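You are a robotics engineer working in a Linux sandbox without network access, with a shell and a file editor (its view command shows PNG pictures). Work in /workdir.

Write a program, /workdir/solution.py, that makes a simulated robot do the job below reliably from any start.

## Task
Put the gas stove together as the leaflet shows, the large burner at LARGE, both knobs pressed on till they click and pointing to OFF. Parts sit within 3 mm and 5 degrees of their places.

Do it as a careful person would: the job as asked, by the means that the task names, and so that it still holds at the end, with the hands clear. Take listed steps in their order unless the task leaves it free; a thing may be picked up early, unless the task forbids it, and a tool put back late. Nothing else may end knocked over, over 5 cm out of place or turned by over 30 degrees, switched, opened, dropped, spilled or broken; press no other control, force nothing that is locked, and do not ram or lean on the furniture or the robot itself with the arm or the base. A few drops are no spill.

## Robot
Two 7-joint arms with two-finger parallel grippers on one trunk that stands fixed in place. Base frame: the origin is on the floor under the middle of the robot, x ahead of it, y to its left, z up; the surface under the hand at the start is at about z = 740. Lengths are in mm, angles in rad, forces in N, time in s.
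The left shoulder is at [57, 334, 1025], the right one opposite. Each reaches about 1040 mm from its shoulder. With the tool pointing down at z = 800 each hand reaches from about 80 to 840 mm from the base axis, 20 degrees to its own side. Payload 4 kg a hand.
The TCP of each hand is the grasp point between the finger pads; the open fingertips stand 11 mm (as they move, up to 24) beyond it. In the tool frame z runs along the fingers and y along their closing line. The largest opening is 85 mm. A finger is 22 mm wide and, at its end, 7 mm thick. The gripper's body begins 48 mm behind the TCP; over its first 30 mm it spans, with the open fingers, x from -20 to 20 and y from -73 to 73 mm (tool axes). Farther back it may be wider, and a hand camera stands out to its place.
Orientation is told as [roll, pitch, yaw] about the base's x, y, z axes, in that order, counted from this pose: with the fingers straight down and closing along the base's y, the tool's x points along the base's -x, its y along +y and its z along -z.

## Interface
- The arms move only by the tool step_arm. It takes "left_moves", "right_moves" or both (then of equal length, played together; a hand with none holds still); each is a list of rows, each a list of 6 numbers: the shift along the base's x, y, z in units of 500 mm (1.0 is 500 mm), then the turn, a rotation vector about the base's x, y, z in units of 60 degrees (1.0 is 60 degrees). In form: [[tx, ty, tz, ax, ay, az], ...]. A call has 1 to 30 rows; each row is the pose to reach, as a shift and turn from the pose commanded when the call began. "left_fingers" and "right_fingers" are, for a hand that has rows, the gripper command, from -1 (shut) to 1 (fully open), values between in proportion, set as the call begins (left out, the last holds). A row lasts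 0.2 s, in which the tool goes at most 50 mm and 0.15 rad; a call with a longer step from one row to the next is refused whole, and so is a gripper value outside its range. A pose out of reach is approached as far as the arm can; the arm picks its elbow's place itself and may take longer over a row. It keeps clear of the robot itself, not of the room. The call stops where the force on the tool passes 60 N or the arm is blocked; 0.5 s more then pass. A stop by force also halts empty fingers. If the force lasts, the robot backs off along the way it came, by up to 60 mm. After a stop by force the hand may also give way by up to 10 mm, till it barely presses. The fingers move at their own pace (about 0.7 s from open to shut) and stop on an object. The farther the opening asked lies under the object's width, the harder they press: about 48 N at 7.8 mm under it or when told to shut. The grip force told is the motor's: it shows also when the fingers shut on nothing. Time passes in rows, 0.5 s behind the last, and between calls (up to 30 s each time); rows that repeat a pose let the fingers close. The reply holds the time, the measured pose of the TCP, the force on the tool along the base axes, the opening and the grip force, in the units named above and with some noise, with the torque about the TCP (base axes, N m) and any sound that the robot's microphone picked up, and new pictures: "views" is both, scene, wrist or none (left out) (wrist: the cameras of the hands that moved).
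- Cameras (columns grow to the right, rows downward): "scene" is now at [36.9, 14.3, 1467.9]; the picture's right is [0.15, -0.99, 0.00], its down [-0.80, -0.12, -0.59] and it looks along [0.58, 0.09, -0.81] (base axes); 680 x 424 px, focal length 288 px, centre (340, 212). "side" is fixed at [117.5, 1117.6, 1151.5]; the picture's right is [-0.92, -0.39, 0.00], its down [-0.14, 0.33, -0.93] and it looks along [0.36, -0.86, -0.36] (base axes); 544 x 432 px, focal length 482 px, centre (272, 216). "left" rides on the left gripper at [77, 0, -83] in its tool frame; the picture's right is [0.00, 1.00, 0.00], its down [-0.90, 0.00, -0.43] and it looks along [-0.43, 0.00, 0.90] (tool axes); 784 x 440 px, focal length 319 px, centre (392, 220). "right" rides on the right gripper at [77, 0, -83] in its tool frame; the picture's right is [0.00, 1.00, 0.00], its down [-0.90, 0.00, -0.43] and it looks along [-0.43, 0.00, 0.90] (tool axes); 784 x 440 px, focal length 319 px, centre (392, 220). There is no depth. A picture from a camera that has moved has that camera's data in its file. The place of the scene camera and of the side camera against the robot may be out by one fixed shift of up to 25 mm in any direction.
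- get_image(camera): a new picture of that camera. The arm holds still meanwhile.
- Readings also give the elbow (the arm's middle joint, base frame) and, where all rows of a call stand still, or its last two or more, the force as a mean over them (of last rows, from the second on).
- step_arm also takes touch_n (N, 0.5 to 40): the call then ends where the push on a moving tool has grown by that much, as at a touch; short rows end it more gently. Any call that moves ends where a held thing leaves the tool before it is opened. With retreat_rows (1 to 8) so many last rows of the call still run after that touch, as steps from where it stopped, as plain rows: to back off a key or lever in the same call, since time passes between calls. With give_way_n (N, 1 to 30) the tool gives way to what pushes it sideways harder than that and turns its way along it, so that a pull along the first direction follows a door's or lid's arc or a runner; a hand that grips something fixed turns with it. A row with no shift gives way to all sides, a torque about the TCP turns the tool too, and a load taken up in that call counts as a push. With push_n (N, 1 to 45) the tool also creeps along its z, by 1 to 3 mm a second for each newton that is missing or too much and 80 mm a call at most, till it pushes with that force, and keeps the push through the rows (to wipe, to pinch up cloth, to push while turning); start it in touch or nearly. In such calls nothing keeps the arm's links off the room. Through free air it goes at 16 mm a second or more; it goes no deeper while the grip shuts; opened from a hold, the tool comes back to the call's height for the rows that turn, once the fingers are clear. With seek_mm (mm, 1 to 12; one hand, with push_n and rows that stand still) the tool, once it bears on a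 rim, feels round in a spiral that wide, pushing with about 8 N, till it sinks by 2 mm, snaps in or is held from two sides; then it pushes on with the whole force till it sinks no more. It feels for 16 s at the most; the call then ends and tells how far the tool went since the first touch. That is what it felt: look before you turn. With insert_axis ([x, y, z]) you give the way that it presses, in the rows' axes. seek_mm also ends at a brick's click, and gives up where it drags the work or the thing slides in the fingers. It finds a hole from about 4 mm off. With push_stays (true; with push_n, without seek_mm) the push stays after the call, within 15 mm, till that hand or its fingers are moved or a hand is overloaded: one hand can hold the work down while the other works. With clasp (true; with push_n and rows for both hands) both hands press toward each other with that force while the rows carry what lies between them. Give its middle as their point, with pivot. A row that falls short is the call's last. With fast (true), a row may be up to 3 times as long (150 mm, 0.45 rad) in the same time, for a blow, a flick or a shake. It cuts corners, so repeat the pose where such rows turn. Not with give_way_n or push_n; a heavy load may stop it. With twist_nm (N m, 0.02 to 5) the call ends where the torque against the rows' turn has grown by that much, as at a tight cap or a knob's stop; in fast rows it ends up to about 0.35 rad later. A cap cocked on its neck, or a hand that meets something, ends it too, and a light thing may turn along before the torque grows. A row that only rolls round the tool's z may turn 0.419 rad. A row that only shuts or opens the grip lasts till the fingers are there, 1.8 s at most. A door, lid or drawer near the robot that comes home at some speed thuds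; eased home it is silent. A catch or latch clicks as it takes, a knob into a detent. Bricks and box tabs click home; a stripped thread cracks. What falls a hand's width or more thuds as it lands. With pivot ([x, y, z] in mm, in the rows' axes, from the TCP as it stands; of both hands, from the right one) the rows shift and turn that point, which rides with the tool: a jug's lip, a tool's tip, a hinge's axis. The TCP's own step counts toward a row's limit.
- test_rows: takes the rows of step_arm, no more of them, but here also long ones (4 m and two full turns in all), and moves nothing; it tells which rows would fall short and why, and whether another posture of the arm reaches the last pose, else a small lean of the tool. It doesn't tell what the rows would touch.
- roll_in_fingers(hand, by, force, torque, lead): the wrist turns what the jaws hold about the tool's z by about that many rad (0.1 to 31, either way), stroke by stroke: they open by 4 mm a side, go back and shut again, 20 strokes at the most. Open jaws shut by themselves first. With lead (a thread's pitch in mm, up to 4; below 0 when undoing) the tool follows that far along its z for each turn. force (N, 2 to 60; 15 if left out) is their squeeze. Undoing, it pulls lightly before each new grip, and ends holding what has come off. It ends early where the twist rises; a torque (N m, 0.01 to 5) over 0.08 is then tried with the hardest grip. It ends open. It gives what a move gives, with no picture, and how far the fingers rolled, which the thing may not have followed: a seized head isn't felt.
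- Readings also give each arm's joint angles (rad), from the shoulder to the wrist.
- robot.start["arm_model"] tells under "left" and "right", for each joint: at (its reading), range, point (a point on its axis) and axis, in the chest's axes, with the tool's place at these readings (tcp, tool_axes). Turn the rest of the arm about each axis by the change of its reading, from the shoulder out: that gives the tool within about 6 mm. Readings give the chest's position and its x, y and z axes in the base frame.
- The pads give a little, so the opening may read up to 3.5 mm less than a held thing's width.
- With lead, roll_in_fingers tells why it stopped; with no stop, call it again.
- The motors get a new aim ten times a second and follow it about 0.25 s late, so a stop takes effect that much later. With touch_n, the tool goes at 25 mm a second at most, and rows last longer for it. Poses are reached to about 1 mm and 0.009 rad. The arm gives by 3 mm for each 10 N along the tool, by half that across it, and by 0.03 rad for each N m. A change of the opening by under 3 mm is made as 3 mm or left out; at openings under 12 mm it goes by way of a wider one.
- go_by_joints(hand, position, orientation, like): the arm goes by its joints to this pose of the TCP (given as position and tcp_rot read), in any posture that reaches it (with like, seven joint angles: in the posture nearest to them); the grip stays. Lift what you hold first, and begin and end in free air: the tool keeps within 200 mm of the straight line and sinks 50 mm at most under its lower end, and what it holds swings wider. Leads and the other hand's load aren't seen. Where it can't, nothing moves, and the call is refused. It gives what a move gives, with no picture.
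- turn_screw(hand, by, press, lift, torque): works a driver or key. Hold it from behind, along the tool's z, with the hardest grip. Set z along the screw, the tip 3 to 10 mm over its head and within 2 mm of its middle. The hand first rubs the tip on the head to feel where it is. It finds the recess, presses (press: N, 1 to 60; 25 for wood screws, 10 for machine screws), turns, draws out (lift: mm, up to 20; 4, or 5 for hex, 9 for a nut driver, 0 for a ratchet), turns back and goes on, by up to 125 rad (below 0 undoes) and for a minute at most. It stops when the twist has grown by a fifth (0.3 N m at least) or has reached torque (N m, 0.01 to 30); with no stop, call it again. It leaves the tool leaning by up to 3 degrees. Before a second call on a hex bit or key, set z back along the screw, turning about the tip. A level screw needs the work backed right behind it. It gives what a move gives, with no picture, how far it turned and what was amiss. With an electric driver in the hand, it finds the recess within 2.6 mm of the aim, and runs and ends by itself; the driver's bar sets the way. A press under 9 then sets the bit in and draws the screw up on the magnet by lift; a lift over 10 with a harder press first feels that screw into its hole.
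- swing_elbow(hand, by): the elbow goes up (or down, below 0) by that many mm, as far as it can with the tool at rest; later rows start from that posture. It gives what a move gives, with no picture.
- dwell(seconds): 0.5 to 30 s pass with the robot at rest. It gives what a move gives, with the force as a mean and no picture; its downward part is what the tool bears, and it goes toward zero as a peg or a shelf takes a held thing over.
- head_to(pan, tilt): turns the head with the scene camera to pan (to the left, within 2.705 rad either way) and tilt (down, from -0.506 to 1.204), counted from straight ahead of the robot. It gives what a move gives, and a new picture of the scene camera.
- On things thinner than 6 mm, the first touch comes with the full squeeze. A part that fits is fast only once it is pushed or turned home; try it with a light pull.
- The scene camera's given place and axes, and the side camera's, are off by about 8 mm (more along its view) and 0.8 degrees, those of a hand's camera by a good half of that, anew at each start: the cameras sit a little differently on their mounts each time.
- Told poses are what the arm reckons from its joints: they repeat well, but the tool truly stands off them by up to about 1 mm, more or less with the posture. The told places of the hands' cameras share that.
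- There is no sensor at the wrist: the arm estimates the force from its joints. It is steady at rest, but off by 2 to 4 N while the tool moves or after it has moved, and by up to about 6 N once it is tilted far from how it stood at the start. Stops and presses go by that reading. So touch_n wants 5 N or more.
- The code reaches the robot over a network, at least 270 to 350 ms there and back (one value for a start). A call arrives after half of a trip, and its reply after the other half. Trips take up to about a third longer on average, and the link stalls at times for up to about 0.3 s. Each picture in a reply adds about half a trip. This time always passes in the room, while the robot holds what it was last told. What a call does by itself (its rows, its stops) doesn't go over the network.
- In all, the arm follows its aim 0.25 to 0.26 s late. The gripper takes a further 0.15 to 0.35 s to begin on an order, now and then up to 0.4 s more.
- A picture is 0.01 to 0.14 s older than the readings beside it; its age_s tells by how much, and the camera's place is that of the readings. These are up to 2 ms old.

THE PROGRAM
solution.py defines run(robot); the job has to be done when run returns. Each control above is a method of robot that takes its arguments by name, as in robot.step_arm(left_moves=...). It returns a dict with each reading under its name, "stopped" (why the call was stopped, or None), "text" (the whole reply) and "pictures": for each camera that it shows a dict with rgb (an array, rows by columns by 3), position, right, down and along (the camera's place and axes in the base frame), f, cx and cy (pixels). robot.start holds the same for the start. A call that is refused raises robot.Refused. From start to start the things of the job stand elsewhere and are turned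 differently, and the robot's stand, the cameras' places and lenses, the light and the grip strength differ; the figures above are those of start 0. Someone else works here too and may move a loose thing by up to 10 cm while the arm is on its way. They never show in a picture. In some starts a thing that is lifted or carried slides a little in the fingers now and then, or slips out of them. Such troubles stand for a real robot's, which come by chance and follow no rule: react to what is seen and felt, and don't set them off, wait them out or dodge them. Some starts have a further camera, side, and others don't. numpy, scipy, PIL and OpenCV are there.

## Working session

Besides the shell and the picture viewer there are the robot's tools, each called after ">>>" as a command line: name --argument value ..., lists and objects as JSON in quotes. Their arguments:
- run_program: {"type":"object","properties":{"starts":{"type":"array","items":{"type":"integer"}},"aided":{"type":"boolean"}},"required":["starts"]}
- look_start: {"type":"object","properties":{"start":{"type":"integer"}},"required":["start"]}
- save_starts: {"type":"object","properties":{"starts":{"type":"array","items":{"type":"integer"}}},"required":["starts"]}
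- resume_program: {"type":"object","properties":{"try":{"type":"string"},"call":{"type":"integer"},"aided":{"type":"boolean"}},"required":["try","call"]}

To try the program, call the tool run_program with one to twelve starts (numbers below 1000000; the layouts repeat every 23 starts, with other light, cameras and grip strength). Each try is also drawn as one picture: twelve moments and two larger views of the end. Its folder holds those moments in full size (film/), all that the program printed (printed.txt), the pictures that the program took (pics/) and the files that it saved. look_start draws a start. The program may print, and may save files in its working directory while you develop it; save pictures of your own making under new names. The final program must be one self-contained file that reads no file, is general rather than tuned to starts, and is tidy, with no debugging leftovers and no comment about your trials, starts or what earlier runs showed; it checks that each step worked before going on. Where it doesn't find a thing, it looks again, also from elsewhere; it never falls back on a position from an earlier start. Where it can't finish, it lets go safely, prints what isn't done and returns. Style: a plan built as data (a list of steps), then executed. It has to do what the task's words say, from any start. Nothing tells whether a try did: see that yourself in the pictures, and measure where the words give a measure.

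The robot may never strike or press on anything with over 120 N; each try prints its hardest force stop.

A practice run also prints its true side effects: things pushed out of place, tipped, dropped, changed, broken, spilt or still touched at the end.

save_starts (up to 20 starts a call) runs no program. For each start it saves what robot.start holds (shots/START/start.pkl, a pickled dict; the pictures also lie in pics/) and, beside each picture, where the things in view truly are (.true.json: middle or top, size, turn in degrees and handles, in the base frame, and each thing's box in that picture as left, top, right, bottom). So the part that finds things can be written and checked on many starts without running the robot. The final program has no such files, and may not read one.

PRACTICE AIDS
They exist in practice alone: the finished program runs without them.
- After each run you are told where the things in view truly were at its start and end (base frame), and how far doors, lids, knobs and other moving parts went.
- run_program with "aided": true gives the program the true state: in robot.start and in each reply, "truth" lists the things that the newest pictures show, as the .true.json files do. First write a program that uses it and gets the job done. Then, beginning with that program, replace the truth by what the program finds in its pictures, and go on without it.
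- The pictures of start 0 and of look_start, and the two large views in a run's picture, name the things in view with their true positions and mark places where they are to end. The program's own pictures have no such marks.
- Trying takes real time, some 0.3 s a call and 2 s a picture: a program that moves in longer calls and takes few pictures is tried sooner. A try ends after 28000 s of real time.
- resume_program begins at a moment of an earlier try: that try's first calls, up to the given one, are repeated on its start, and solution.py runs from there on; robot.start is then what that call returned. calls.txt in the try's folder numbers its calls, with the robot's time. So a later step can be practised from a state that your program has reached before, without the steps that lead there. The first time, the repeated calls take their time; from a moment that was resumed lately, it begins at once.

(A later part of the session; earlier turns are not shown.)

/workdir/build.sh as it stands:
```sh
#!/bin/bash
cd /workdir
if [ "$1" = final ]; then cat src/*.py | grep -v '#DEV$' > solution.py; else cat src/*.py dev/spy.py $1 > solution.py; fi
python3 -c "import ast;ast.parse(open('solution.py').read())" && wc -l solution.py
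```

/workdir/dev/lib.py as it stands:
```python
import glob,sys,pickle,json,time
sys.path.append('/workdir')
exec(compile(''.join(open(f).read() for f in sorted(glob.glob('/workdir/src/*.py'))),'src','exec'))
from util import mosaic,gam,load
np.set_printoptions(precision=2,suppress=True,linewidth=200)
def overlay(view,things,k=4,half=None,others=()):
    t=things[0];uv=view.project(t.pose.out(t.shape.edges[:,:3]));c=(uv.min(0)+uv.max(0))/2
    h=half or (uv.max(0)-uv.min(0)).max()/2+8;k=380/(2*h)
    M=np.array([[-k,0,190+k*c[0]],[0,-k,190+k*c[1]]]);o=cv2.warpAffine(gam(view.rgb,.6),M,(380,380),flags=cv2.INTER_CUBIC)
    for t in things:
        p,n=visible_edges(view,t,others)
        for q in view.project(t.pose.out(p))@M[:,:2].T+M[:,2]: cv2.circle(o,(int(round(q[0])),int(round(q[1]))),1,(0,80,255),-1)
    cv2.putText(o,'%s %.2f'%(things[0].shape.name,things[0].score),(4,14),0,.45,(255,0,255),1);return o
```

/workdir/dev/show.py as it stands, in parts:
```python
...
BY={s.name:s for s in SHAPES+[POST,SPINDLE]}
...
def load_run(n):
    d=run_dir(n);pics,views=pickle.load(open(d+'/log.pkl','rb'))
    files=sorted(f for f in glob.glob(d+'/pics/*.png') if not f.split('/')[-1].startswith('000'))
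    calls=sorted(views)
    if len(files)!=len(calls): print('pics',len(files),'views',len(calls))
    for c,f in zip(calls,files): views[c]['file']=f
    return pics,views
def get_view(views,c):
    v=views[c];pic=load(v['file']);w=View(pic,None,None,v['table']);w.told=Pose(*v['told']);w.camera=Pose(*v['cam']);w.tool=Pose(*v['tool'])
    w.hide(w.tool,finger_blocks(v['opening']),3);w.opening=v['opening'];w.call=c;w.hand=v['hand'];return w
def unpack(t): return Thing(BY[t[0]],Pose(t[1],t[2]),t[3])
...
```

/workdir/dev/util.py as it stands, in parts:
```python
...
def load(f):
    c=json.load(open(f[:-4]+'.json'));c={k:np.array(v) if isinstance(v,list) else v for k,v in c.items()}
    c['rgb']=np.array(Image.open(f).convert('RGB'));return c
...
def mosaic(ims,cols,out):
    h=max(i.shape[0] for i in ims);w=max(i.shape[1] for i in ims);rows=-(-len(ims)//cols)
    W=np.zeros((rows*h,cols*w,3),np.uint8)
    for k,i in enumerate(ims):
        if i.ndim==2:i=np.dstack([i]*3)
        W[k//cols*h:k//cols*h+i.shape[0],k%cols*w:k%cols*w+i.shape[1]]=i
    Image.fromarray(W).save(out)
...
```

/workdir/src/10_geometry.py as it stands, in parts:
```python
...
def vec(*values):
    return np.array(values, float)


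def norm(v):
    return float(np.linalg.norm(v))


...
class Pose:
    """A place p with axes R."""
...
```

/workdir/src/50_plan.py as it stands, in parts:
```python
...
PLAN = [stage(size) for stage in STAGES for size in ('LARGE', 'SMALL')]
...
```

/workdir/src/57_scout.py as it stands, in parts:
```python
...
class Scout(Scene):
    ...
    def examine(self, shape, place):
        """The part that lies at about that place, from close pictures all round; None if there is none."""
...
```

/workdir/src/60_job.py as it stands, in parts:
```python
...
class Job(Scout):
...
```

```bash
cd /workdir; cat src/60_job.py
```

```text
# ---------------------------------------------------------------------------------------------
# The job
# ---------------------------------------------------------------------------------------------

STAND_OFF = 60.0        # from a grasp back to where the hand looks at the part
HOVER = 9.0             # of a carried part over what it has to pass
ATTEMPTS = 12           # at each step
AS_CALIBRATED = (1.0, 1.0, 0.05, 0.001, 0.001, 0.001)      # how far a fit may shift and turn a thing
LOOSELY = (2, 2, 2, 0.06, 0.06, 0.1)


@dataclass
class Transfer:
    """How a hand takes a part, and where its tool seats it (None if the part is only to be put down again)."""
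    hand: Hand
    grasp: Grasp
    pick: Pose
    place: Pose | None
    cost: float


class Job(Scout):
    def __init__(self, robot):
        super().__init__(robot)
        self.attempts = Counter()
        self.pressed = {}       # step: whether its part was heard to click
        self.in_doubt = False   # whether something on the stove may have been disturbed

    def is_done(self, step):
        return step in self.fitted and (not step.press or step in self.pressed)

    # ----- choosing a grasp

    def aiming_pose(self, hand, step, seated, held, opening, obstacles):
        """From where the hand's camera sees both the part in the fingers and its place."""
        hover = seated.shifted(UP * (step.over - step.seat + HOVER))
        if step.shape in (TRAY, SUPPORT):
            return hover
        target = self.seat(hand, step).p + UP * (step.over - step.seat - 10)
        for rise in (12, 35, 55, 75):
            eye, ray = hover.out(CAMERA_AT) + UP * rise, hover.R @ vec(-0.12, 0, 1)
            pose = hover.shifted(UP * rise + target - (eye + ray * (target[2] - eye[2]) / ray[2]))
            if obstacles.clearance(pose, opening, held) > 14:
                break
        return pose

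    def place_options(self, hand, step, grasp, obstacles):
        """Tool poses that seat a part held in that grasp, with their costs."""
        options, held = [], Thing(step.shape, grasp.tool.inverse())
        for seat in look_alikes(step.shape, self.seat(hand, step)):
            tool = seat @ grasp.tool
            if hand.strain(tool) < np.inf:
                aiming = self.aiming_pose(hand, step, tool, held, grasp.opening, obstacles)
                cost = obstacles.cost(hand, [tool, aiming, backed_off(tool, STAND_OFF)], grasp.opening)
                options.append((cost + (aiming.p[2] - tool.p[2] - step.over + step.seat - HOVER) / 40, tool))
        return [option for option in options if option[0] < np.inf]

    def round_part(self, hand, part, step):
        """The obstacles at a loose part; one that lies almost in its seat is taken as it would be set."""
        in_seat = norm((part.pose.p - self.seat(hand, step).p)[:2]) < 6
        return self.obstacles(hand, part, step if in_seat else None)

    @staticmethod
    def pick_cost(hand, obstacles, tool, grasp):
        cost = obstacles.cost(hand, [tool, backed_off(tool, 25), backed_off(tool, STAND_OFF), tool.shifted(UP * 20)],
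                              grasp.opening)
        if cost == np.inf or obstacles.headroom(tool.out(corners_of(finger_blocks(grasp.width)))) < 0:
            return np.inf
        return (cost + grasp.cost + 0.1 * abs(hand.angles(tool)[2] - hand.angles(hand.aim)[2])
                + max(0.0, -hand.side * tool.p[1]) / 100)

    def hands_near(self, part):
        return [hand for hand in self.hands if norm((part.pose.p - hand.shoulder)[:2]) < 920]

    def direct_transfers(self, part, step):
        """Ways to take the part straight to its seat."""
        found = []
        for hand in self.hands_near(part) if part.pose.tilt < 0.5 else []:
            round_part, round_seat = self.round_part(hand, part, step), self.obstacles(hand, part, step)
            for grasp in sorted(seating_grasps(step.shape), key=lambda g: g.cost):
                if len(found) > 20 and grasp.cost > min(t.cost for t in found) + 1.5:
                    break
                picks = [pose @ grasp.tool for pose in look_alikes(step.shape, part.pose)]
                picks = [(self.pick_cost(hand, round_part, pick, grasp), pick) for pick in picks]
                picks = [pick for pick in picks if pick[0] < np.inf]
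                places = self.place_options(hand, step, grasp, round_seat) if picks else []
                for pick_cost, pick in picks if places else []:
                    yaw = hand.angles(pick)[2]
                    cost, place = min(((cost + 0.2 * abs(hand.angles(tool)[2] - yaw), tool) for cost, tool in places),
                                      key=lambda option: option[0])
                    found.append(Transfer(hand, grasp, pick, place, pick_cost + cost))
        return found

    def moving_transfers(self, part, step):
        """Ways to pick the part up only to put it down in a better place or posture."""
        found = []
        for hand in self.hands_near(part):
            obstacles = self.round_part(hand, part, step)
            for grasp in moving_grasps(part, self.ground(hand, part.middle)[2]):
                pick = part.pose @ grasp.tool
                found.append(Transfer(hand, grasp, pick, None, self.pick_cost(hand, obstacles, pick, grasp)))
        return [transfer for transfer in found if transfer.cost < np.inf]

    def lifted(self, part, pick, hand, grasp):
        """The pose over the pick at which the part is free of what it lay in or by."""
        obstacles, held = self.obstacles(hand, part), Thing(part.shape, grasp.tool.inverse())
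        poses = [pick.shifted(UP * rise) for rise in (20, 35, 50, 70, 90)]
        return next((pose for pose in poses if obstacles.clearance(pose, grasp.width, held) > 5), poses[2])

    def is_feasible(self, part, step, transfer):
        """Whether there are clear ways for the transfer, and the robot says that it can go them."""
        hand, grasp, pick = transfer.hand, transfer.grasp, transfer.pick
        self.use(hand)
        try:
            goals = self.obstacles(hand).route(hand, hand.aim, backed_off(pick, STAND_OFF), grasp.opening)
            goals += [pick, self.lifted(part, pick, hand, grasp)]
            if transfer.place is not None:
                obstacles, held = self.obstacles(hand, part), Thing(step.shape, grasp.tool.inverse())
                aiming = self.aiming_pose(hand, step, transfer.place, held, grasp.width, obstacles)
                goals += [*obstacles.route(hand, goals[-1], aiming, grasp.width, held), transfer.place]
        except Trouble:
            log('  no route')  #DEV
            return False
        return hand.can_reach(goals)

    def best_transfer(self, kind, part, step):
        transfers = sorted(kind(part, step), key=lambda transfer: transfer.cost)
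        return next((t for t in transfers[:6] + transfers[6::4][:14] if self.is_feasible(part, step, t)), None)

    def choose(self, step, parts):
        """Which of the parts to take for this step, and how; None if there is no way."""
        in_turn = all(map(self.is_done, PLAN[:PLAN.index(step)]))
        for group in ([part for part in parts if part.score == EXAMINED], parts if in_turn else []):
            for kind in (self.direct_transfers, self.moving_transfers) if in_turn else (self.moving_transfers,):
                for part in group:
                    transfer = self.best_transfer(kind, part, step)
                    if transfer is not None:
                        return part, transfer
        return None

    def make_room(self, part, step):
        """Takes the nearest other part away from one that the fingers can't get at; tells whether it did."""
        stove = self.hand_for(part.middle).stove
        others = [(thing, step) for thing in self.loose if thing is not part]
        others += [(Thing(other.shape, stove @ self.fitted[other].pose, EXAMINED), other)
                   for other in self.uppermost() if other.shape not in (TRAY, KNOB)]
        gaps = [cdist(part.cloud(), thing.cloud()).min() for thing, _ in others]
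        for gap, (thing, its_step) in sorted(zip(gaps, others), key=lambda pair: pair[0]):
            if gap > 40:
                break
            if its_step is not step:
                del self.fitted[its_step]
                self.loose.append(thing)
            transfer = self.best_transfer(self.moving_transfers, thing, its_step)
            if transfer is not None:
                print(f'Moving the {thing.shape.name} to get at the {part.shape.name}.')
                self.take(thing, its_step, transfer)
                self.put_down(transfer.hand)
                return True
            if its_step is not step:
                self.loose.remove(thing)
                self.fitted[its_step] = Thing(thing.shape, stove.inverse() @ thing.pose)
        return False

    # ----- taking a part

    def take(self, part, step, transfer):
        """Looks at the part from close by, grips it and lifts it."""
        hand, grasp, planned = transfer.hand, transfer.grasp, part.pose
        log('transfer', transfer.hand.name, part.shape.name, 'cost %.1f' % transfer.cost, transfer.pick.p, transfer.hand.angles(transfer.pick), '->', transfer.place and transfer.hand.angles(transfer.place))  #DEV
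        self.travel(hand, backed_off(transfer.pick, STAND_OFF), opening=max(grasp.opening, 30.0))
        view, spin = hand.look(), 0.1 if part.shape.period else 0.001
        if planned.tilt < 0.01:
            seen = refine(view, part, (3, 3, 0.4, 0.001, 0.001, spin))
        else:
            seen = fit_edges([view], part, (0.7, 0.7, 0.2, 0.01, 0.01, 0.01))
        log('before grasp', seen.pose.p - part.pose.p, np.degrees(wrap(seen.pose.yaw - part.pose.yaw)), seen.score, pic=(view, seen))  #DEV
        self.take_in(hand, view, planned.p, 170)
        if seen.score < GOOD_FIT or norm(rotvec_of(seen.pose.R @ planned.R.T)) > 0.25 or part not in self.loose:
            if part.pose is planned:
                self.miss(part)
            raise Trouble(f'the {part.shape.name} is not where it was seen')
        part.pose, pick = seen.pose, seen.pose @ planned.inverse() @ transfer.pick
        if self.round_part(hand, part, step).clearance(pick, grasp.opening) < -0.5:
            raise Trouble(f'something now lies close by the {part.shape.name}')
        hand.move(backed_off(pick, min(part.shape.height + 6, 35)), step=20.0, opening=grasp.opening)
        if not hand.feel(pick, 10.0) or norm(hand.tool.p - pick.p) < 2.5:
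            hand.grip(max(grasp.width - 11, 0.0))
            log('grip', hand.opening - grasp.width, hand.tool.p - pick.p, hand.force)  #DEV
            if max(1.0, grasp.width - 3.6) < hand.opening < grasp.width + 3.0:
                lifted = self.lifted(part, pick, hand, grasp)
                self.loose.remove(part)
                hand.held, hand.grasp, hand.clicked = Thing(part.shape, grasp.tool.inverse()), grasp, False
                hand.move(lifted, step=10.0)
                return
            hand.grip(grasp.release)
        self.miss(part, fallen=True)
        hand.move(backed_off(hand.aim, STAND_OFF), step=20.0)
        raise Trouble(f'the fingers did not get hold of the {part.shape.name}')

    def see_held(self, hand, view):
        """Measures how the part lies in the fingers now."""
        shape, tool = hand.held.shape, view.tool
        expected = Thing(shape, tool @ hand.held.pose)
        large, spin = shape in (TRAY, SUPPORT), 0.15 if shape is KNOB else 0.005
        pivot = tool.out(UP * (fingertip(hand.opening) - 6))

        def fit(swings, sags, reach, spread, frame=tool.R):
            shifts = np.stack(np.meshgrid(*(np.arange(-r, r + 0.1, 0.7) for r in reach)), -1).reshape(-1, 3) @ tool.R.T
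            guesses = [expected.turned(turn(tool.R @ vec(sag, swing, 0)), pivot)
                       for swing in swings for sag in (sags if large else [0])]
            guesses = sorted(((*best_shift(view, thing, shifts), thing) for thing in guesses), key=lambda g: -g[1])
            return max((fit_edges([view], thing.shifted(shift), spread, frame=frame) for shift, _, thing in guesses[:6]),
                       key=lambda thing: thing.score)

        loose = (3, 3, 3, 0.06, 0.1, 0.06) if large else (3, 1.5, 3, 0.01, 0.15, spin)
        near = (17.5, 1.4, 2.8) if shape is TRAY else (2.8, 1.4, 2.8)
        level = fit([0], [0], near, (2, 2, 1.5, 0.002, 0.002, spin), expected.pose.R)
        free = fit([0], np.arange(-5, 6) * 0.03, near, loose)
        swung = norm(free.pose.R[:, 2] - expected.pose.R[:, 2]) > 0.035 and free.score > level.score + 0.03
        best = free if large or swung else level
        log('held', 'level', tool.into(level.pose.p) - hand.held.pose.p, '%.2f' % level.score, 'free', tool.into(free.pose.p) - hand.held.pose.p, np.degrees(rotvec_of(free.pose.R @ expected.pose.R.T) @ tool.R), '%.2f' % free.score, pic=(view, best))  #DEV
        if best.score < 0.6:
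            wide = fit(np.arange(-8, 9) * 0.09, (-0.07, 0, 0.07), (9.8, 0.7, 9.8), loose)
            log('held wide', tool.into(wide.pose.p) - hand.held.pose.p, np.degrees(rotvec_of(wide.pose.R @ expected.pose.R.T) @ tool.R), '%.2f' % wide.score, pic=(view, wide))  #DEV
            best = wide if wide.score > best.score + (0.08 if wide.score > 0.6 else 0.2) else best
        best = along_mark([view], best)
        if best.score > 0.3:
            hand.held = Thing(shape, tool.inverse() @ best.pose)
        return best

    def let_go(self, hand):
        hand.held = None
        hand.grip(hand.grasp.release)
        hand.move(backed_off(hand.aim, STAND_OFF), step=15.0)

    def put_down(self, hand):
        """Puts the held part on a free place of the table, as upright as the hand can."""
        view = hand.look()
        if hand.held.shape is KNOB:     # the mark of a toppled knob may not have shown till now
            hand.held = max(hand.held, Thing(KNOB, hand.held.pose.spun(np.pi)),
                            key=lambda held: fit_edges([view], Thing(KNOB, view.tool @ held.pose), LOOSELY).score)
        self.see_held(hand, view)
        obstacles, held, options = self.obstacles(hand), hand.held, []
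        rests = resting_poses(held, (hand.opening, hand.grasp.release))
        for rank, spot in enumerate(self.free_spots(hand, held.shape)):
            for rest, lean in rests:
                for yaw in YAWS:
                    tool = flat_pose(spot, yaw) @ rest
                    poses = [tool, tool.shifted(UP * 25), backed_off(tool, STAND_OFF)]
                    cost = obstacles.cost(hand, poses, hand.grasp.release) + 25 * lean + 0.3 * rank
                    options.append((cost + 0.3 * abs(hand.angles(tool)[2] - hand.angles(hand.aim)[2]), tool, lean))
        options = sorted((option for option in options if option[0] < np.inf), key=lambda option: option[0])
        for _, tool, lean in options[:8] + options[8::5][:16]:
            try:
                goals = obstacles.route(hand, hand.aim, tool.shifted(UP * 25), hand.opening, held)
            except Trouble:
                continue
            if hand.can_reach([*goals, tool]):
                break
        else:
            self.lower_and_let_go(hand)
            return
        log('put down', tool.p, hand.angles(tool), 'lean', lean)  #DEV
        hand.move(*goals, step=CARRY)
        hand.feel(tool.shifted(-3 * UP), 8.0, step=3.0)
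        log('down', hand.tool.p - tool.p, hand.force, hand.opening)  #DEV
        part = Thing(held.shape, tool @ held.pose, EXAMINED)
        if min(lean, np.pi - lean) < 0.03:
            self.loose.append(part)
        else:
            self.miss(part)
        self.let_go(hand)

    def lower_and_let_go(self, hand):
        """Puts the held part down on whatever is under it."""
        log('lower and let go')  #DEV
        hand.feel(hand.aim.at_height(TABLE_Z), 8.0)
        self.miss(Thing(hand.held.shape, hand.tool @ hand.held.pose), fallen=True)
        self.let_go(hand)

    # ----- setting it in

    def see_seat(self, hand, step, view, held):
        """Where the part has to go, from what it fits round; as calibrated, where that does not show well."""
        seat, stack, found = self.seat(hand, step), self.stack(hand, step), []
        for guide in (thing for thing in stack if thing.shape in step.guides):
            others = [thing for thing in stack if thing is not guide] + [held]
            seen = refine(view, guide, AS_CALIBRATED, others, search=1.5)
            if guide.shape is SPINDLE:
                seen = fit_edges([view], seen, AS_CALIBRATED, others, reaches=(4.0, 4.0))
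            log('guide', guide.shape.name, seen.pose.p - guide.pose.p, seen.pose.p - seat.p, '%.2f' % seen.score, pic=(view, seen, others))  #DEV
            found.append(seen if seen.score > GOOD_FIT else Thing(guide.shape, guide.pose, seen.score))
        if max(thing.score for thing in found) < 0.25 and self.attempts[step] % 3 == 1:
            self.in_doubt = True
            raise Trouble(f'the place for {step} does not look as it should')
        return Pose(vec(*np.mean([thing.pose.p[:2] for thing in found], axis=0), seat.p[2]), seat.R)

    def line_up(self, hand, step):
        """Looks at the held part and its place; gives the tool pose that seats it."""
        view = hand.look()
        held = self.see_held(hand, view)
        if held.score < 0.3:
            raise Trouble(f'the {step.shape.name} does not lie in the fingers as it should')
        seat, R = self.see_seat(hand, step, view, held), turn_between(held.pose.R[:, 2], UP) @ held.pose.R
        spin = wrap(seat.yaw - Pose(seat.p, R).yaw, step.shape.period) if step.shape.period else 0.0
        place = Pose(seat.p, R).spun(spin) @ hand.held.pose.inverse()
        obstacles = self.obstacles(hand, seating=step)
        if (hand.strain(place, slack=1.0) == np.inf or obstacles.clearance(place, hand.grasp.release) < 0
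                or obstacles.headroom(place.out(corners_of(finger_blocks(hand.opening)))) < -1.5):
            raise Trouble(f'the {step.shape.name} has slid too far in the fingers')
        return place

    def aim(self, hand, step, place, pace):
        self.travel(hand, self.aiming_pose(hand, step, place, hand.held, hand.opening, self.obstacles(hand)), step=pace)

    def set_in(self, hand, step, place):
        """Carries the held part to its seat and lowers it till it rests there."""
        slack = 7.0 if step.press else 2.2
        for attempt in range(4):
            for look in range(3):
                self.aim(hand, step, place, CARRY if attempt == look == 0 else 15.0)
                place = self.line_up(hand, step)
                if norm(rotvec_of(place.R @ hand.tool.R.T)) < 0.04:
                    break
            place = inject_offset(step, place)  #DEV
            hover = place.shifted(UP * (step.over - step.seat + HOVER))
            hand.move(hover.at_height(max(hover.p[2], hand.aim.p[2])), hover, step=15.0)
            hand.feel(place.shifted(-2.0 * UP), 9.0, step=3.0)
            log('down', hand.tool.p - place.p, hand.force, hand.opening)  #DEV
            if (hand.tool.p - place.p)[2] > slack and attempt >= 1:
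                hand.play([hand.aim] * 3, push_n=9.0, seek_mm=4.0, insert_axis=[0.0, 0.0, -1.0])
                log('sought', hand.tool.p - place.p, hand.force, hand.opening)  #DEV
            if (hand.tool.p - place.p)[2] < slack:
                return
            hand.move(hand.aim.at_height(hover.p[2]), step=10.0)
        self.in_doubt = True
        raise Trouble(f'{step} does not go into its seat')

    def sits_right(self, hand, step, views):
        """Whether the views show the step's part in its seat; it counts as fitted if so."""
        seat, others = self.seat(hand, step), self.stack(hand, step)
        level = fit_edges(views, refine(views[0], Thing(step.shape, seat), ON_A_SURFACE, others, search=2.5),
                          ON_A_SURFACE, others)
        free = fit_edges(views, level, LOOSELY, others)
        cocked = free.score > level.score + 0.08 and free.cloud(2.0)[:, 2].min() > seat.p[2] - 0.7
        seen = along_mark(views, free if cocked else level)
        twist = abs(wrap(seen.pose.yaw - seat.yaw, step.shape.period)) if step.shape.period else 0.0
        log('check', len(views), level.pose.p - seat.p, '%.2f' % level.score, 'free', free.pose.p - seat.p, np.degrees(free.pose.tilt), '%.2f' % free.score, 'twist', np.degrees(twist), pic=(views, seen, others))  #DEV
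        if (seen.score < 0.5 or norm(seen.pose.p - seat.p) > 2.8 or seen.pose.tilt > 0.07
                or twist > (0.08 if step in self.pressed else 0.055)):
            return False
        self.fitted[step] = Thing(step.shape, hand.stove.inverse() @ level.pose)
        return True

    def confirm(self, hand, step, views=()):
        """Makes sure that the step's part sits right, from all round if need be; it counts as missing if not."""
        if views and self.sits_right(hand, step, views):
            return True
        part = Thing(step.shape, self.seat(hand, step))
        self.fitted[step] = Thing(step.shape, hand.stove.inverse() @ part.pose)
        views = self.views_round(hand, part.middle, 160 + 1.2 * step.shape.radius, 3)
        if views and self.sits_right(hand, step, views):
            return True
        del self.fitted[step]
        self.pressed.pop(step, None)
        self.miss(part, fallen=True)
        return False

    def press_home(self, step):
        """Presses on the part with the shut fingertips till it clicks."""
        hand = self.hand_for(self.seat(self.hands[0], step).p)
        pose = self.shut_over(hand, self.seat(hand, step).p + UP * step.shape.height)
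        hand.move(pose.shifted(UP * 7), step=10.0)
        hand.clicked = False
        for force in (25.0, 40.0):
            if not hand.clicked:
                hand.feel(pose.shifted(-30 * UP), force, step=1.5)
                log('pressed', force, hand.tool.p - pose.p, hand.force, hand.clicked)  #DEV
                hand.move(pose.shifted(UP * 4), step=10.0)
        if not hand.clicked:
            hand.play([hand.aim] * 25, push_n=45.0)
            log('pressed', 45.0, hand.tool.p - pose.p, hand.force, hand.clicked)  #DEV
        self.pressed[step] = hand.clicked
        hand.move(pose.shifted(UP * 20), step=10.0)
        self.travel(hand, pose.shifted(UP * 50), opening=50.0)
        if not self.confirm(hand, step, [hand.look()]):
            raise Trouble(f'{step} does not sit right after the press')

    def fit(self, step):
        """Takes a part for the step and seats it; or only stands it up, if it can't be seated as it lies."""
        parts = self.find(step)
        while (choice := self.choose(step, parts)) is None:
            self.count(step)
            if parts[0].score != EXAMINED or not self.make_room(parts[0], step):
                self.miss(parts[0], fallen=True)
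                raise Trouble(f'no hand can take the {step.shape.name} where it was seen')
        part, transfer = choice
        hand = transfer.hand
        self.take(part, step, transfer)
        if transfer.place is None:
            self.put_down(hand)
            return
        self.set_in(hand, step, transfer.place)
        self.let_go(hand)
        if hand.clicked and step.press:
            self.pressed[step] = True
        if not self.confirm(hand, step, [hand.look()]):
            raise Trouble(f'{step} does not sit right')

    # ----- keeping things in order

    def review(self):
        """Looks whether the stove and the uppermost parts on it are still as they should be."""
        self.follow_stove()
        uppermost = self.uppermost()
        for label, fixture in dict.fromkeys((step.label, step.fixture) for step in uppermost):
            steps = [step for step in uppermost if (step.label, step.fixture) == (label, fixture)]
            hand = self.hand_for(self.seat(self.hands[0], steps[0]).p)
            distance = 170 + max(step.shape.radius for step in steps)
            views = self.views_round(hand, self.seat(hand, steps[0]).p + UP * 10, distance, 2, slant=0.4)
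            for step in steps:
                if not self.confirm(hand, step, views):
                    print(f'Found {step} out of its place.')
        self.in_doubt = False

    def tidy_up(self, step):
        """Deals with what the last trouble has left: a part that fell or is still held, doubts about the stove."""
        for hand in self.hands:
            if hand.dropped is not None:
                part, hand.dropped = hand.dropped, None
                self.miss(part, fallen=True)
                hand.grip(hand.grasp.release)
                hand.move(backed_off(hand.aim, STAND_OFF), step=15.0)
                if norm((part.pose.p - self.seat(hand, step).p)[:2]) < 25 and not self.confirm(hand, step):
                    self.last_seen[part.shape] = part.middle
            if hand.held is not None:
                self.put_down(hand)
        if self.in_doubt:
            self.review()

    def carry_out(self):
        """Works through the plan; a step that goes wrong is tried again."""
        reviewed, step = False, PLAN[0]
        while not reviewed or not all(map(self.is_done, PLAN)):
            try:
                self.tidy_up(step)
                step = next((step for step in PLAN if not self.is_done(step)), PLAN[-1])
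                log('=====', step)  #DEV
                reviewed = False
                if step not in self.fitted:
                    self.count(step)
                    self.fit(step)
                elif not self.is_done(step):
                    self.press_home(step)
                else:
                    self.review()
                    reviewed = True
            except (Trouble, self.robot.Refused) as trouble:
                print(f'At {step}: {trouble}.')
                log('TROUBLE', trouble)  #DEV
                self.count('troubles', 8 * ATTEMPTS)

    def count(self, what, most=ATTEMPTS):
        self.attempts[what] += 1
        if self.attempts[what] > most:
            raise Unfinished(f'too many attempts: {what}')

    def get_ready(self):
        for _ in range(3):
            try:
                return self.prepare()
            except (Trouble, self.robot.Refused) as trouble:
                print(f'Getting ready: {trouble}.')
                for hand in self.hands:
                    hand.move(hand.aim.at_height(max(hand.aim.p[2], 980)), step=20.0)
        raise Unfinished('the work place could not be made out')

    def leave(self):
        """Puts down whatever is still held and takes the hands away."""
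        for hand in self.hands:
            for action in (self.put_down, self.lower_and_let_go, self.rest):
                try:
                    if self.stove is not None and (hand.held is not None or action == self.rest):
                        action(hand)
                except (Trouble, self.robot.Refused) as trouble:
                    print(f'Leaving: {trouble}.')


def run(robot):
    robot = Spy(robot)  #DEV
    job = Job(robot)
    try:
        job.get_ready()
        dev_hook(job)  #DEV
        job.carry_out()
    except (Unfinished, Trouble, robot.Refused) as reason:
        print(f'Stopped: {reason}.')
    except Exception:  #DEV
        import traceback; traceback.print_exc(); log(traceback.format_exc())  #DEV
    job.leave()
    dump()  #DEV
    left_over = [str(step) for step in PLAN if not job.is_done(step)]
    left_over += [f'{step} (pressed, but no click was heard)' for step, clicked in job.pressed.items() if not clicked]
    print(f'Not done: {", ".join(left_over)}.' if left_over else 'The stove is put together.')
```

```bash
cd /workdir; ls dev; cat dev/spy.py; cat dev/show.py; cat dev/inject.py; cat dev/sub.py
```

```text
base.py
cal1.py
cal2.py
cal_left.pkl
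cal_right.pkl
inject.py
layouts.pkl
layouts.py
lib.py
meas.py
refit.py
refit2.py
show.py
spy.py
stats.py
sub.py
t_cal.py
t_find.py
t_leaf.py
t_plan.py
t_stove.py
t_survey.py
util.py
v6.py


# ---- development aids
import pickle, sys, time
np.set_printoptions(precision=2, suppress=True, linewidth=200)
_LINES, _PICS, _CASES, _STATE = [], [], [], {'calls': 0, 'clock': 0.0, 'truth': None}
_pack = lambda t: (t.shape.name, t.pose.p, t.pose.R, t.score)


def log(*items, pic=None):
    text = ' '.join('%.2f' % i if isinstance(i, float) else str(i) for i in items).replace('array', '')
    _LINES.append('[%d %.0fs] %s' % (_STATE['calls'], _STATE['clock'], text))
    if pic is not None:
        for view in pic[0] if isinstance(pic[0], list) else [pic[0]]:
            _PICS.append(dict(tag=items[0], call=view.call, thing=_pack(pic[1]), others=[_pack(t) for t in (pic[2] if len(pic) > 2 else [])]))


def log_case(kind, job, hand, shape, place, views):
    _CASES.append(dict(kind=kind, hand=hand.name, shape=shape.name, place=place, calls=[v.call for v in views],
                       loose=[_pack(t) for t in job.loose], fitted={PLAN.index(s): _pack(t) for s, t in job.fitted.items()},
                       stove=(hand.stove.p, hand.stove.R), leaflet=(job.leaflet.p, job.leaflet.R), sides=job.sides,
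                       truth=[getattr(v, 'truth', None) for v in views]))
    near = [t for v in views for t in (v.truth or []) if t['name'].endswith(shape.name) and norm(vec(*t['centre']) - place) < (70 if kind == 'examine' else 300)]
    if near:
        log('   truth', sorted({(*t['centre'], t.get('tilt')) for t in near}))


def dump():
    open('log.txt', 'w').write('\n'.join(_LINES) + '\n')
    pickle.dump((_PICS, _VIEWS), open('log.pkl', 'wb'))
    pickle.dump(_CASES, open('cases.pkl', 'wb'))


_VIEWS = {}
_look = Hand.look


def _spied_look(self):
    view = _look(self)
    view.call, view.opening, view.truth = _STATE['calls'], self.opening, _STATE['truth']
    _VIEWS[view.call] = dict(hand=self.name, told=(view.told.p, view.told.R), cam=(view.camera.p, view.camera.R),
                             tool=(view.tool.p, view.tool.R), opening=self.opening, table=view.table,
                             stove=self.stove and (self.stove.p, self.stove.R))
    return view


Hand.look = _spied_look


class Spy:
    def __init__(self, robot):
        self._robot, self.start, self.Refused = robot, robot.start, robot.Refused

    def __getattr__(self, name):
        method = getattr(self._robot, name)

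        def call(**kw):
            _STATE['calls'] += 1
            try:
                reply = method(**kw)
            except self.Refused as e:
                log('REFUSED', name, e)
                raise
            _STATE['clock'] = reply.get('clock', _STATE['clock'])
            truth = reply.get('truth')
            _STATE['truth'] = truth.get('things') if isinstance(truth, dict) else truth
            odd = [l for l in reply['text'].split('\n') if not l.startswith(('left_', 'right_', 'chest', 'head', 'clock', 'left joints', 'right joints'))]
            if odd and name != 'get_image' and not (name == 'test_rows' and 'fall short' not in reply['text']):
                log('   >', name, ' | '.join(odd).replace("the force on the tool changed by as much as was asked; the commanded pose now lies on the row's line, as far along as the tool got", 'touch')[:260])
            return reply
        return call


def dev_hook(job):
    pass


def inject_offset(step, place):
    return place
import sys; sys.path.insert(0,'/workdir/dev')
from lib import *
BY={s.name:s for s in SHAPES+[POST,SPINDLE]}
def run_dir(n):
    a,_,b=str(n).partition('.');return sorted(glob.glob('/workdir/runs/%03d_%s'%(int(a),'*start'+b if b else '*')))[0]
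def load_run(n):
    d=run_dir(n);pics,views=pickle.load(open(d+'/log.pkl','rb'))
    files=sorted(f for f in glob.glob(d+'/pics/*.png') if not f.split('/')[-1].startswith('000'))
    calls=sorted(views)
    if len(files)!=len(calls): print('pics',len(files),'views',len(calls))
    for c,f in zip(calls,files): views[c]['file']=f
    return pics,views
def get_view(views,c):
    v=views[c];pic=load(v['file']);w=View(pic,None,None,v['table']);w.told=Pose(*v['told']);w.camera=Pose(*v['cam']);w.tool=Pose(*v['tool'])
    w.hide(w.tool,finger_blocks(v['opening']),3);w.opening=v['opening'];w.call=c;w.hand=v['hand'];return w
def unpack(t): return Thing(BY[t[0]],Pose(t[1],t[2]),t[3])
if __name__=='__main__':
    pics,views=load_run(sys.argv[1]);lo,hi=int(sys.argv[2]),int(sys.argv[3]);tags=sys.argv[4].split(',') if len(sys.argv)>4 else None
    ims=[]
    for p in pics:
        if lo<=p['call']<=hi and (not tags or p['tag'] in tags):
            o=overlay(get_view(views,p['call']),[unpack(p['thing'])],others=[unpack(t) for t in p['others']])
            cv2.putText(o,'%d %s'%(p['call'],p['tag']),(4,372),0,.5,(255,255,0),1);ims.append(o)
    mosaic(ims[:12],min(4,len(ims)),'/workdir/pics/m.png');print(len(ims))


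# ---- fault injection (development only)
_rng = np.random.default_rng(int(time.time() * 1000) % 2 ** 31)
_DROP_CHANCE, _OFFSET, _TUMBLE = 0.0, 0.0, 0.0
_set_in, _play, _ARMED, _DONE = Job.set_in, Hand.play, {'at': None}, set()


def _faulty_set_in(self, hand, step, place):
    if step not in _DONE and _rng.random() < _DROP_CHANCE:
        _DONE.add(step)
        pose = self.aiming_pose(hand, step, place, hand.held, hand.opening, self.obstacles(hand))
        goals = self.obstacles(hand).route(hand, hand.aim, pose, hand.opening, hand.held)
        poses = hand.way(goals, CARRY, 0.12)
        k = int(_rng.integers(1, len(poses) + 1))
        tumble = _rng.random() < _TUMBLE
        if tumble:
            poses = hand.way([hand.aim.shifted(UP * 45)], CARRY)
            k = len(poses)
        for first in range(0, k, 20):
            hand.play(poses[first:min(k, first + 20)])
        if tumble:
            for _ in range(20):
                pose = Pose(hand.aim.p, turn(hand.aim.R[:, 1] * _rng.choice([-1, 1]) * _rng.uniform(0.5, 1.1)) @ hand.aim.R)
                if hand.strain(pose) < np.inf and self.obstacles(hand).clearance(pose, hand.opening, hand.held) > 8 and abs(hand.angles(pose)[1]) < 1.2:
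                    hand.move(pose, step=CARRY)
                    break
        log('INJECTED DROP', k, len(poses), hand.tool.p, 'tumble' if tumble else '')
        held, hand.held = hand.held, None
        hand.play((poses[k:k + 4] if not tumble else []) or [hand.aim] * 4, max(hand.opening + 9, 13))
        hand.play([hand.aim] * 3)
        hand.held = held
        hand.grip(max(hand.grasp.width - 11, 0))
    return _set_in(self, hand, step, place)


Job.set_in = _faulty_set_in


def inject_offset(step, place):
    return place.shifted(_OFFSET * heading(1.7 * PLAN.index(step))) if step.shape is not SUPPORT else place


_WEAK_PRESS, _feel = False, Hand.feel


def _weak_feel(self, goal, force, step=GUARDED):
    return _feel(self, goal, 6.0 if _WEAK_PRESS and force >= 25 and self.name == 'left' else force, step)


Hand.feel = _weak_feel
def sub(p,*pairs):
    p='/workdir/'+p;s=open(p).read()
    for a,b in pairs:
        assert s.count(a)==1,(p,a,s.count(a))
        s=s.replace(a,b)
    open(p,'w').write(s)
```

```bash
cd /workdir; cat dev/lib.py; ./build.sh; python3 - <<'E'
import pickle,glob
for f in sorted(glob.glob('/workdir/runs/*/cases.pkl')):
    c=pickle.load(open(f,'rb'))
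    if c: print(f.split('/')[-2],sum(x['kind']=='examine' for x in c),sum(x['kind']=='hunt' for x in c),[t is not None for t in c[0]['truth']])
c=pickle.load(open('/workdir/runs/017_start8/cases.pkl','rb'))
print(c[0]['truth'][0][:3])
E
```

```text
import glob,sys,pickle,json,time
sys.path.append('/workdir')
exec(compile(''.join(open(f).read() for f in sorted(glob.glob('/workdir/src/*.py'))),'src','exec'))
from util import mosaic,gam,load
np.set_printoptions(precision=2,suppress=True,linewidth=200)
def overlay(view,things,k=4,half=None,others=()):
    t=things[0];uv=view.project(t.pose.out(t.shape.edges[:,:3]));c=(uv.min(0)+uv.max(0))/2
    h=half or (uv.max(0)-uv.min(0)).max()/2+8;k=380/(2*h)
    M=np.array([[-k,0,190+k*c[0]],[0,-k,190+k*c[1]]]);o=cv2.warpAffine(gam(view.rgb,.6),M,(380,380),flags=cv2.INTER_CUBIC)
    for t in things:
        p,n=visible_edges(view,t,others)
        for q in view.project(t.pose.out(p))@M[:,:2].T+M[:,2]: cv2.circle(o,(int(round(q[0])),int(round(q[1]))),1,(0,80,255),-1)
    cv2.putText(o,'%s %.2f'%(things[0].shape.name,things[0].score),(4,14),0,.45,(255,0,255),1);return o
2362 solution.py
013_start4 1 1 [False, False]
014_start4 7 7 [True, True]
015_start10 7 41 [True, True]
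015_start11 12 12 [True, True]
015_start8 3 3 [True, True]
016_start12 1 1 [False, False]
016_start14 1 1 [False, False]
016_start15 3 3 [False, False]
016_start17 2 2 [False, False]
016_start18 2 2 [False, False]
016_start21 4 4 [False, False]
017_start11 50 40 [True, True]
017_start13 16 24 [True, True]
017_start17 13 11 [True, True]
017_start19 39 18 [True, True]
017_start21 9 9 [True, True]
017_start8 37 30 [True, True]
[{'name': 'gas stove', 'centre': [475.0, -57.0, 785.0], 'size': [520.0, 335.0, 90.0], 'yaw': -88.0, 'tilt': 0, 'foot_top_z': [740.0, 830.0]}, {'name': 'drip tray', 'centre': [480.0, 175.0, 817.0], 'size': [152.0, 152.0, 14.0], 'yaw': -79.0, 'tilt': 0, 'foot_top_z': [810.0, 824.0]}, {'name': 'large burner cup', 'centre': [437.0, 542.0, 757.0], 'size': [68.0, 68.0, 35.0], 'yaw': -31.0, 'tilt': 0, 'foot_top_z': [740.0, 775.0]}]
```

```bash
cd /workdir; cat > dev/t_exam.py <<'E'
import sys; sys.path.insert(0,'/workdir/dev')
from show import *
import os
def cases(kind='examine',runs=None):
    out=[]
    for f in sorted(glob.glob('/workdir/runs/*/cases.pkl')):
        d=f.split('/')[-2];rid='%d.%s'%(int(d[:3]),d.split('start')[1])
        if runs and not any(rid==r or rid.split('.')[0]==r for r in runs): continue
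        for i,c in enumerate(pickle.load(open(f,'rb'))):
            if c['kind']==kind: c['rid'],c['i']=rid,i;out.append(c)
    return out
_runs={}
class FakeRobot:
    start=pickle.load(open(sorted(glob.glob('/workdir/shots/*/start.pkl'))[0],'rb'))
    Refused=KeyError
def log(*a,**k): pass
def scene_of(c):
    if c['rid'] not in _runs: _runs[c['rid']]=load_run(c['rid'])[1]
    views=[get_view(_runs[c['rid']],k) for k in c['calls']]
    job=Job(FakeRobot);job.stove=Pose(*c['stove']);job.leaflet=Pose(*c['leaflet']);job.sides=c['sides']
    for h in job.hands: h.stove=job.stove
    job.loose=[unpack(t) for t in c['loose']];job.fitted={PLAN[k]:unpack(t) for k,t in c['fitted'].items()}
    return job,job.hands[c['hand']=='right'],BY[c['shape']],views
def truths(c):
    known=[unpack(t).middle for t in c['loose'] if t[0]==c['shape']]+[Pose(*c['stove']).out(unpack(t).middle) for t in c['fitted'].values() if t[0]==c['shape']]
    ts={(*t['centre'],t.get('tilt')) for v in c['truth'] for t in (v or []) if t['name'].endswith(c['shape'])}
    return [t for t in ts if all(norm(vec(*t[:3])-k)>4 for k in known)]
if __name__=='__main__':
    seen=set()
    for c in cases():
        ts=[t for t in truths(c) if norm((vec(*t[:3])-c['place'])[:2])<BY[c['shape']].radius+25]
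        key=(c['rid'],c['shape'],tuple(ts) if ts else tuple(np.round(c['place']/30)))
        if key in seen: continue
        seen.add(key)
        print(c['rid'],c['i'],c['shape'],c['place'].round(),ts,'' if c['truth'][0] else 'notruth')
E
python3 dev/t_exam.py
```

```text
13.4 1 drip tray [ 382. -445.  741.] [] notruth
14.4 1 large flame ring [ 487. -606.  741.] [] notruth
14.4 3 large flame ring [ 410. -545.  741.] [(410.0, -546.0, 747.0, 0)] 
14.4 5 large burner lid [772. 500. 740.] [(777.0, 503.0, 745.0, 0)] 
14.4 7 knob ring [731. 253. 740.] [(734.0, 254.0, 744.0, 0)] 
14.4 9 knob ring [506. 395. 740.] [(506.0, 395.0, 744.0, 0)] 
14.4 11 knob [427. 243. 740.] [(429.0, 244.0, 754.0, 0)] 
14.4 13 knob [384.  10. 810.] [(384.0, 9.0, 833.0, 0)] 
15.10 1 drip tray [516. 204. 810.] [(508.0, 207.0, 830.0, 11)] 
15.10 3 small burner cup [ 774. -135.  740.] [] 
15.10 4 small burner cup [ 526. -203.  810.] [(524.0, -206.0, 827.0, 0)] 
15.10 9 centre burner [776. 374. 740.] [(781.0, 348.0, 757.0, 0)] 
15.10 11 large flame ring [ 551. -308.  740.] [(549.0, -297.0, 774.0, 90)] 
15.10 13 large flame ring [ 382. -466.  740.] [(383.0, -465.0, 747.0, 0)] 
15.10 15 pan support [ 533. -143.  810.] [(525.0, -138.0, 853.0, 7)] 
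15.11 1 drip tray [371. 400. 740.] [(378.0, 398.0, 747.0, 0)] 
15.11 3 large burner cup [374. 470. 740.] [(371.0, 471.0, 758.0, 180)] 
15.11 5 large burner cup [387. 437. 740.] [(387.0, 438.0, 757.0, 0)] 
15.11 7 small flame ring [695. 433. 740.] [(697.0, 432.0, 747.0, 0)] 
15.11 9 large burner lid [533. 364. 740.] [(533.0, 368.0, 745.0, 180)] 
15.8 1 centre burner [582. 152. 810.] [(587.0, 151.0, 827.0, 0)] 
15.8 3 small flame ring [538. 553. 740.] [(538.0, 554.0, 747.0, 0)] 
15.8 5 large burner lid [613. 365. 740.] [(610.0, 366.0, 745.0, 180)] 
16.12 1 large burner cup [340. 681. 740.] [] notruth
16.14 1 small burner lid [ 573. -534.  740.] [] notruth
16.15 1 large flame ring [ 601. -500.  740.] [] notruth
16.15 3 small flame ring [466. 597. 740.] [] notruth
16.15 5 knob ring [749. 438. 740.] [] notruth
16.17 1 large flame ring [ 446. -564.  740.] [] notruth
16.18 1 large burner lid [786. 330. 739.] [] notruth
16.18 3 small burner lid [ 528. -580.  741.] [] notruth
16.21 1 drip tray [352. 451. 740.] [] notruth
16.21 3 knob [456. 350. 740.] [] notruth
16.21 5 knob [476. 488. 740.] [] notruth
16.21 7 knob [448. 516. 740.] [] notruth
17.11 1 drip tray [366. 368. 740.] [(370.0, 366.0, 747.0, 0)] 
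17.11 3 centre burner [676. 205. 740.] [(678.0, 205.0, 753.0, 90)] 
17.11 5 centre burner [401. 565. 740.] [(403.0, 560.0, 757.0, 0)] 
17.11 7 centre burner [ 518. -213.  810.] [(512.0, -201.0, 827.0, 0)] 
17.11 9 small burner lid [ 460. -281.  740.] [(460.0, -276.0, 745.0, 180)] 
17.11 11 small burner lid [ 325. -487.  740.] [(324.0, -485.0, 745.0, 0)] 
17.11 13 pan support [512. 343. 740.] [(512.0, 335.0, 812.0, 33)] 
17.11 14 pan support [500. 179. 810.] [] 
17.11 15 pan support [668. 395. 740.] [] 
17.11 18 pan support [528. 169. 810.] [] 
17.11 19 pan support [356. 373. 740.] [] 
17.11 22 pan support [604. 457. 740.] [] 
17.11 23 pan support [364. 457. 740.] [] 
17.11 26 pan support [684. 289. 740.] [] 
17.11 27 pan support [448. 177. 810.] [] 
17.11 30 pan support [684. 317. 740.] [] 
17.11 31 pan support [476. 213. 810.] [] 
17.11 38 pan support [684. 437. 740.] [] 
17.11 40 pan support [513. 105. 810.] [] 
17.11 41 pan support [ 509. -119.  810.] [] 
17.11 43 pan support [ 469. -115.  810.] [] 
17.11 46 pan support [ 513. -231.  810.] [] 
17.11 59 pan support [356. 377. 740.] [] 
17.11 61 pan support [508. 457. 740.] [] 
17.11 84 pan support [ 529. -175.  810.] [] 
17.13 1 drip tray [310. 445. 740.] [(298.0, 449.0, 747.0, 0)] 
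17.13 3 large burner cup [347. 629. 740.] [(347.0, 629.0, 757.0, 0)] 
17.13 5 small burner cup [ 485. -190.  810.] [(481.0, -190.0, 827.0, 0)] 
17.13 7 centre burner [587. 270. 810.] [(592.0, 287.0, 827.0, 0)] 
17.13 9 centre burner [ 671. -260.  740.] [(671.0, -264.0, 753.0, 90)] 
17.13 11 centre burner [ 396. -373.  740.] [(399.0, -371.0, 757.0, 0)] 
17.13 13 large burner lid [531. 351. 740.] [(529.0, 327.0, 754.0, 165)] 
17.13 15 large burner lid [533. 340. 740.] [(532.0, 328.0, 745.0, 180)] 
17.13 16 large burner lid [529. 200. 810.] [] 
17.13 21 large burner lid [527. 171. 810.] [] 
17.13 22 large burner lid [531. -57. 810.] [] 
17.13 30 large burner lid [512. 155. 810.] [] 
17.13 33 large burner lid [ 525. -113.  810.] [] 
17.13 36 large burner lid [ 545. -117.  810.] [] 
17.17 1 large burner cup [410. 350. 740.] [(413.0, 350.0, 757.0, 0)] 
17.17 3 centre burner [710. 308. 740.] [(710.0, 304.0, 753.0, 90)] 
17.17 5 centre burner [340. 450. 740.] [(342.0, 448.0, 757.0, 0)] 
17.17 7 large burner lid [531. 325. 740.] [] notruth
17.17 9 large burner lid [535. 325. 740.] [(536.0, 332.0, 745.0, 180)] 
17.17 11 large burner lid [357. 517. 740.] [] notruth
17.17 13 large burner lid [368. 545. 740.] [] notruth
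17.17 14 large burner lid [316. 509. 740.] [] notruth
17.17 15 large burner lid [376. 485. 740.] [] notruth
17.17 21 large burner lid [360. 502. 740.] [(369.0, 510.0, 745.0, 180)] 
17.17 23 large burner lid [377. 515. 740.] [(372.0, 517.0, 745.0, 180)] 
17.19 1 large burner cup [496. 295. 810.] [(493.0, 297.0, 827.0, 0)] 
17.19 3 small burner cup [463. -57. 810.] [] 
17.19 4 small burner cup [ 527. -137.  810.] [] 
17.19 5 small burner cup [ 663. -529.  740.] [(660.0, -513.0, 767.0, 71)] 
17.19 8 small burner cup [ 539. -121.  810.] [] 
17.19 9 small burner cup [491. -81. 810.] [] 
17.19 11 small burner cup [ 435. -143.  810.] [] 
17.19 13 small burner cup [ 519. -127.  810.] [] 
17.19 16 small burner cup [ 717. -513.  740.] [] 
17.19 21 small burner cup [ 453. -183.  810.] [] 
17.19 23 small burner cup [ 377. -515.  740.] [] 
17.19 25 small burner cup [561.   7. 810.] [] 
17.19 26 small burner cup [497. 255. 810.] [] 
17.19 27 small burner cup [533. 143. 810.] [] 
17.19 30 small burner cup [ 473. -135.  810.] [] 
17.19 31 small burner cup [477. 173. 810.] [] 
17.19 32 small burner cup [441. 129. 810.] [] 
17.19 34 small burner cup [560. 195. 810.] [] 
17.19 35 small burner cup [248.  87. 740.] [] 
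17.19 36 small burner cup [564. 139. 810.] [] 
17.19 38 small burner cup [436. 145. 810.] [] 
17.19 39 small burner cup [428. -71. 810.] [] 
17.19 41 small burner cup [538. 194. 810.] [] 
17.19 42 small burner cup [482. 202. 810.] [] 
17.19 45 small burner cup [434. 193. 810.] [] 
17.19 47 small burner cup [458. 245. 810.] [] 
17.19 49 small burner cup [554. 196. 810.] [] 
17.19 50 small burner cup [498. 192. 810.] [] 
17.19 51 small burner cup [594. 236. 810.] [] 
17.19 53 small burner cup [292. 358. 740.] [] 
17.19 54 small burner cup [292. 418. 740.] [] 
17.21 1 drip tray [ 468. -117.  810.] [(461.0, -127.0, 828.0, 10)] 
17.21 3 large burner cup [352. 607. 740.] [(352.0, 609.0, 757.0, 0)] 
17.21 5 large burner cup [361. 660. 740.] [(361.0, 665.0, 757.0, 0)] 
17.21 7 small flame ring [479. 635. 740.] [(479.0, 635.0, 747.0, 0)] 
17.21 9 large burner lid [761. 513. 740.] [(762.0, 514.0, 745.0, 0)] 
17.21 11 pan support [615. 437. 740.] [(621.0, 439.0, 773.0, 0)] 
17.21 13 pan support [624. 435. 740.] [(624.0, 436.0, 773.0, 0)] 
17.21 15 knob ring [324. 213. 810.] [(334.0, 215.0, 814.0, 0)] 
17.21 17 knob ring [590. -92. 810.] [(592.0, -88.0, 814.0, 180)] 
17.8 1 drip tray [484. 142. 810.] [(480.0, 175.0, 817.0, 0)] 
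17.8 3 drip tray [ 410. -423.  740.] [(426.0, -398.0, 753.0, 5)] 
17.8 5 small burner cup [506.  72. 810.] [] 
17.8 6 small burner cup [530.  20. 810.] [] 
17.8 7 small burner cup [474.  24. 810.] [] 
17.8 10 small burner cup [492. 146. 810.] [] 
17.8 11 small burner cup [500.  -2. 810.] [] 
17.8 13 small burner cup [ 484. -248.  810.] [] 
17.8 14 small burner cup [484.  60. 810.] [] 
17.8 15 small burner cup [ 440. -132.  810.] [] 
17.8 17 small burner cup [ 507. -350.  740.] [(516.0, -344.0, 758.0, 142)] 
17.8 19 small burner cup [ 508. -348.  740.] [(508.0, -344.0, 758.0, 141)] 
17.8 21 small burner cup [ 627. -415.  740.] [(627.0, -414.0, 757.0, 0)] 
17.8 23 centre burner [494. 131. 810.] [(498.0, 131.0, 830.0, 0)] 
17.8 25 large flame ring [ 602. -598.  740.] [(604.0, -595.0, 747.0, 0)] 
17.8 27 large burner lid [695. 507. 740.] [(697.0, 509.0, 745.0, 0)] 
17.8 29 small burner lid [ 689. -397.  740.] [(685.0, -397.0, 745.0, 0)] 
17.8 31 small burner lid [ 686. -401.  740.] [(682.0, -400.0, 745.0, 0)] 
17.8 33 pan support [519. -86. 810.] [(527.0, -90.0, 863.0, 15)] 
17.8 34 pan support [ 627. -210.  740.] [] 
17.8 35 pan support [ 395. -194.  810.] [] 
17.8 38 pan support [352. -74. 810.] [] 
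17.8 39 pan support [452.  62. 810.] [] 
17.8 41 pan support [664. -88. 740.] [] 
17.8 43 pan support [600.  64. 740.] [] 
17.8 45 pan support [ 473. -254.  810.] [] 
17.8 46 pan support [577.  58. 810.] [] 
17.8 49 pan support [ 689. -260.  740.] [] 
17.8 54 pan support [ 491. -320.  740.] [] 
17.8 57 pan support [514.  98. 810.] [] 
17.8 64 pan support [235. 186. 740.] [] 
```

```bash
cd /workdir; cat > dev/t_one.py <<'E'
from t_exam import *
def run_case(c,full=False):
    job,hand,shape,views=scene_of(c)
    job.views_round=lambda *a,**k:views
    got={}
    G=sys.modules['lib'].__dict__
    G['log']=lambda *a,pic=None: got.update(pic=pic) if a[0]=='examine' else None
    G['log_case']=lambda *a:None
    t0=time.process_time();r=job.examine(shape,c['place']);dt=time.process_time()-t0
    return (r,*got.get('pic',(views,None,[])),dt)
if __name__=='__main__':
    allc={(c['rid'],c['i']):c for c in cases()}
    ims=[]
    for a in sys.argv[1:]:
        rid,i=a.split(':');c=allc[rid,int(i)]
        r,views,t,known,dt=run_case(c)
        print(a,c['shape'],t.middle,np.degrees(t.pose.tilt).round(),round(t.score,2),truths(c),'%.1fs'%dt)
        ims+=[overlay(v,[t],others=known,half=None) for v in views]+[np.zeros((380,380,3),np.uint8)]*(3-len(views))
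    mosaic(ims,3,'/workdir/pics/m.png')
E
python3 dev/t_one.py 17.19:5 17.13:15 17.11:13 17.8:33
```

```text
17.19:5 small burner cup [ 660.73 -513.3   767.3 ] 71.0 0.31 [(660.0, -513.0, 767.0, 71)] 4.6s
17.13:15 large burner lid [546.78 336.65 764.36] 146.0 0.05 [(532.0, 328.0, 745.0, 180)] 6.3s
17.11:13 pan support [510.95 340.21 813.82] 35.0 0.13 [(512.0, 335.0, 812.0, 33)] 41.1s
17.8:33 pan support [527.02 -92.45 858.09] 11.0 0.4 [(527.0, -90.0, 863.0, 15)] 44.3s
```

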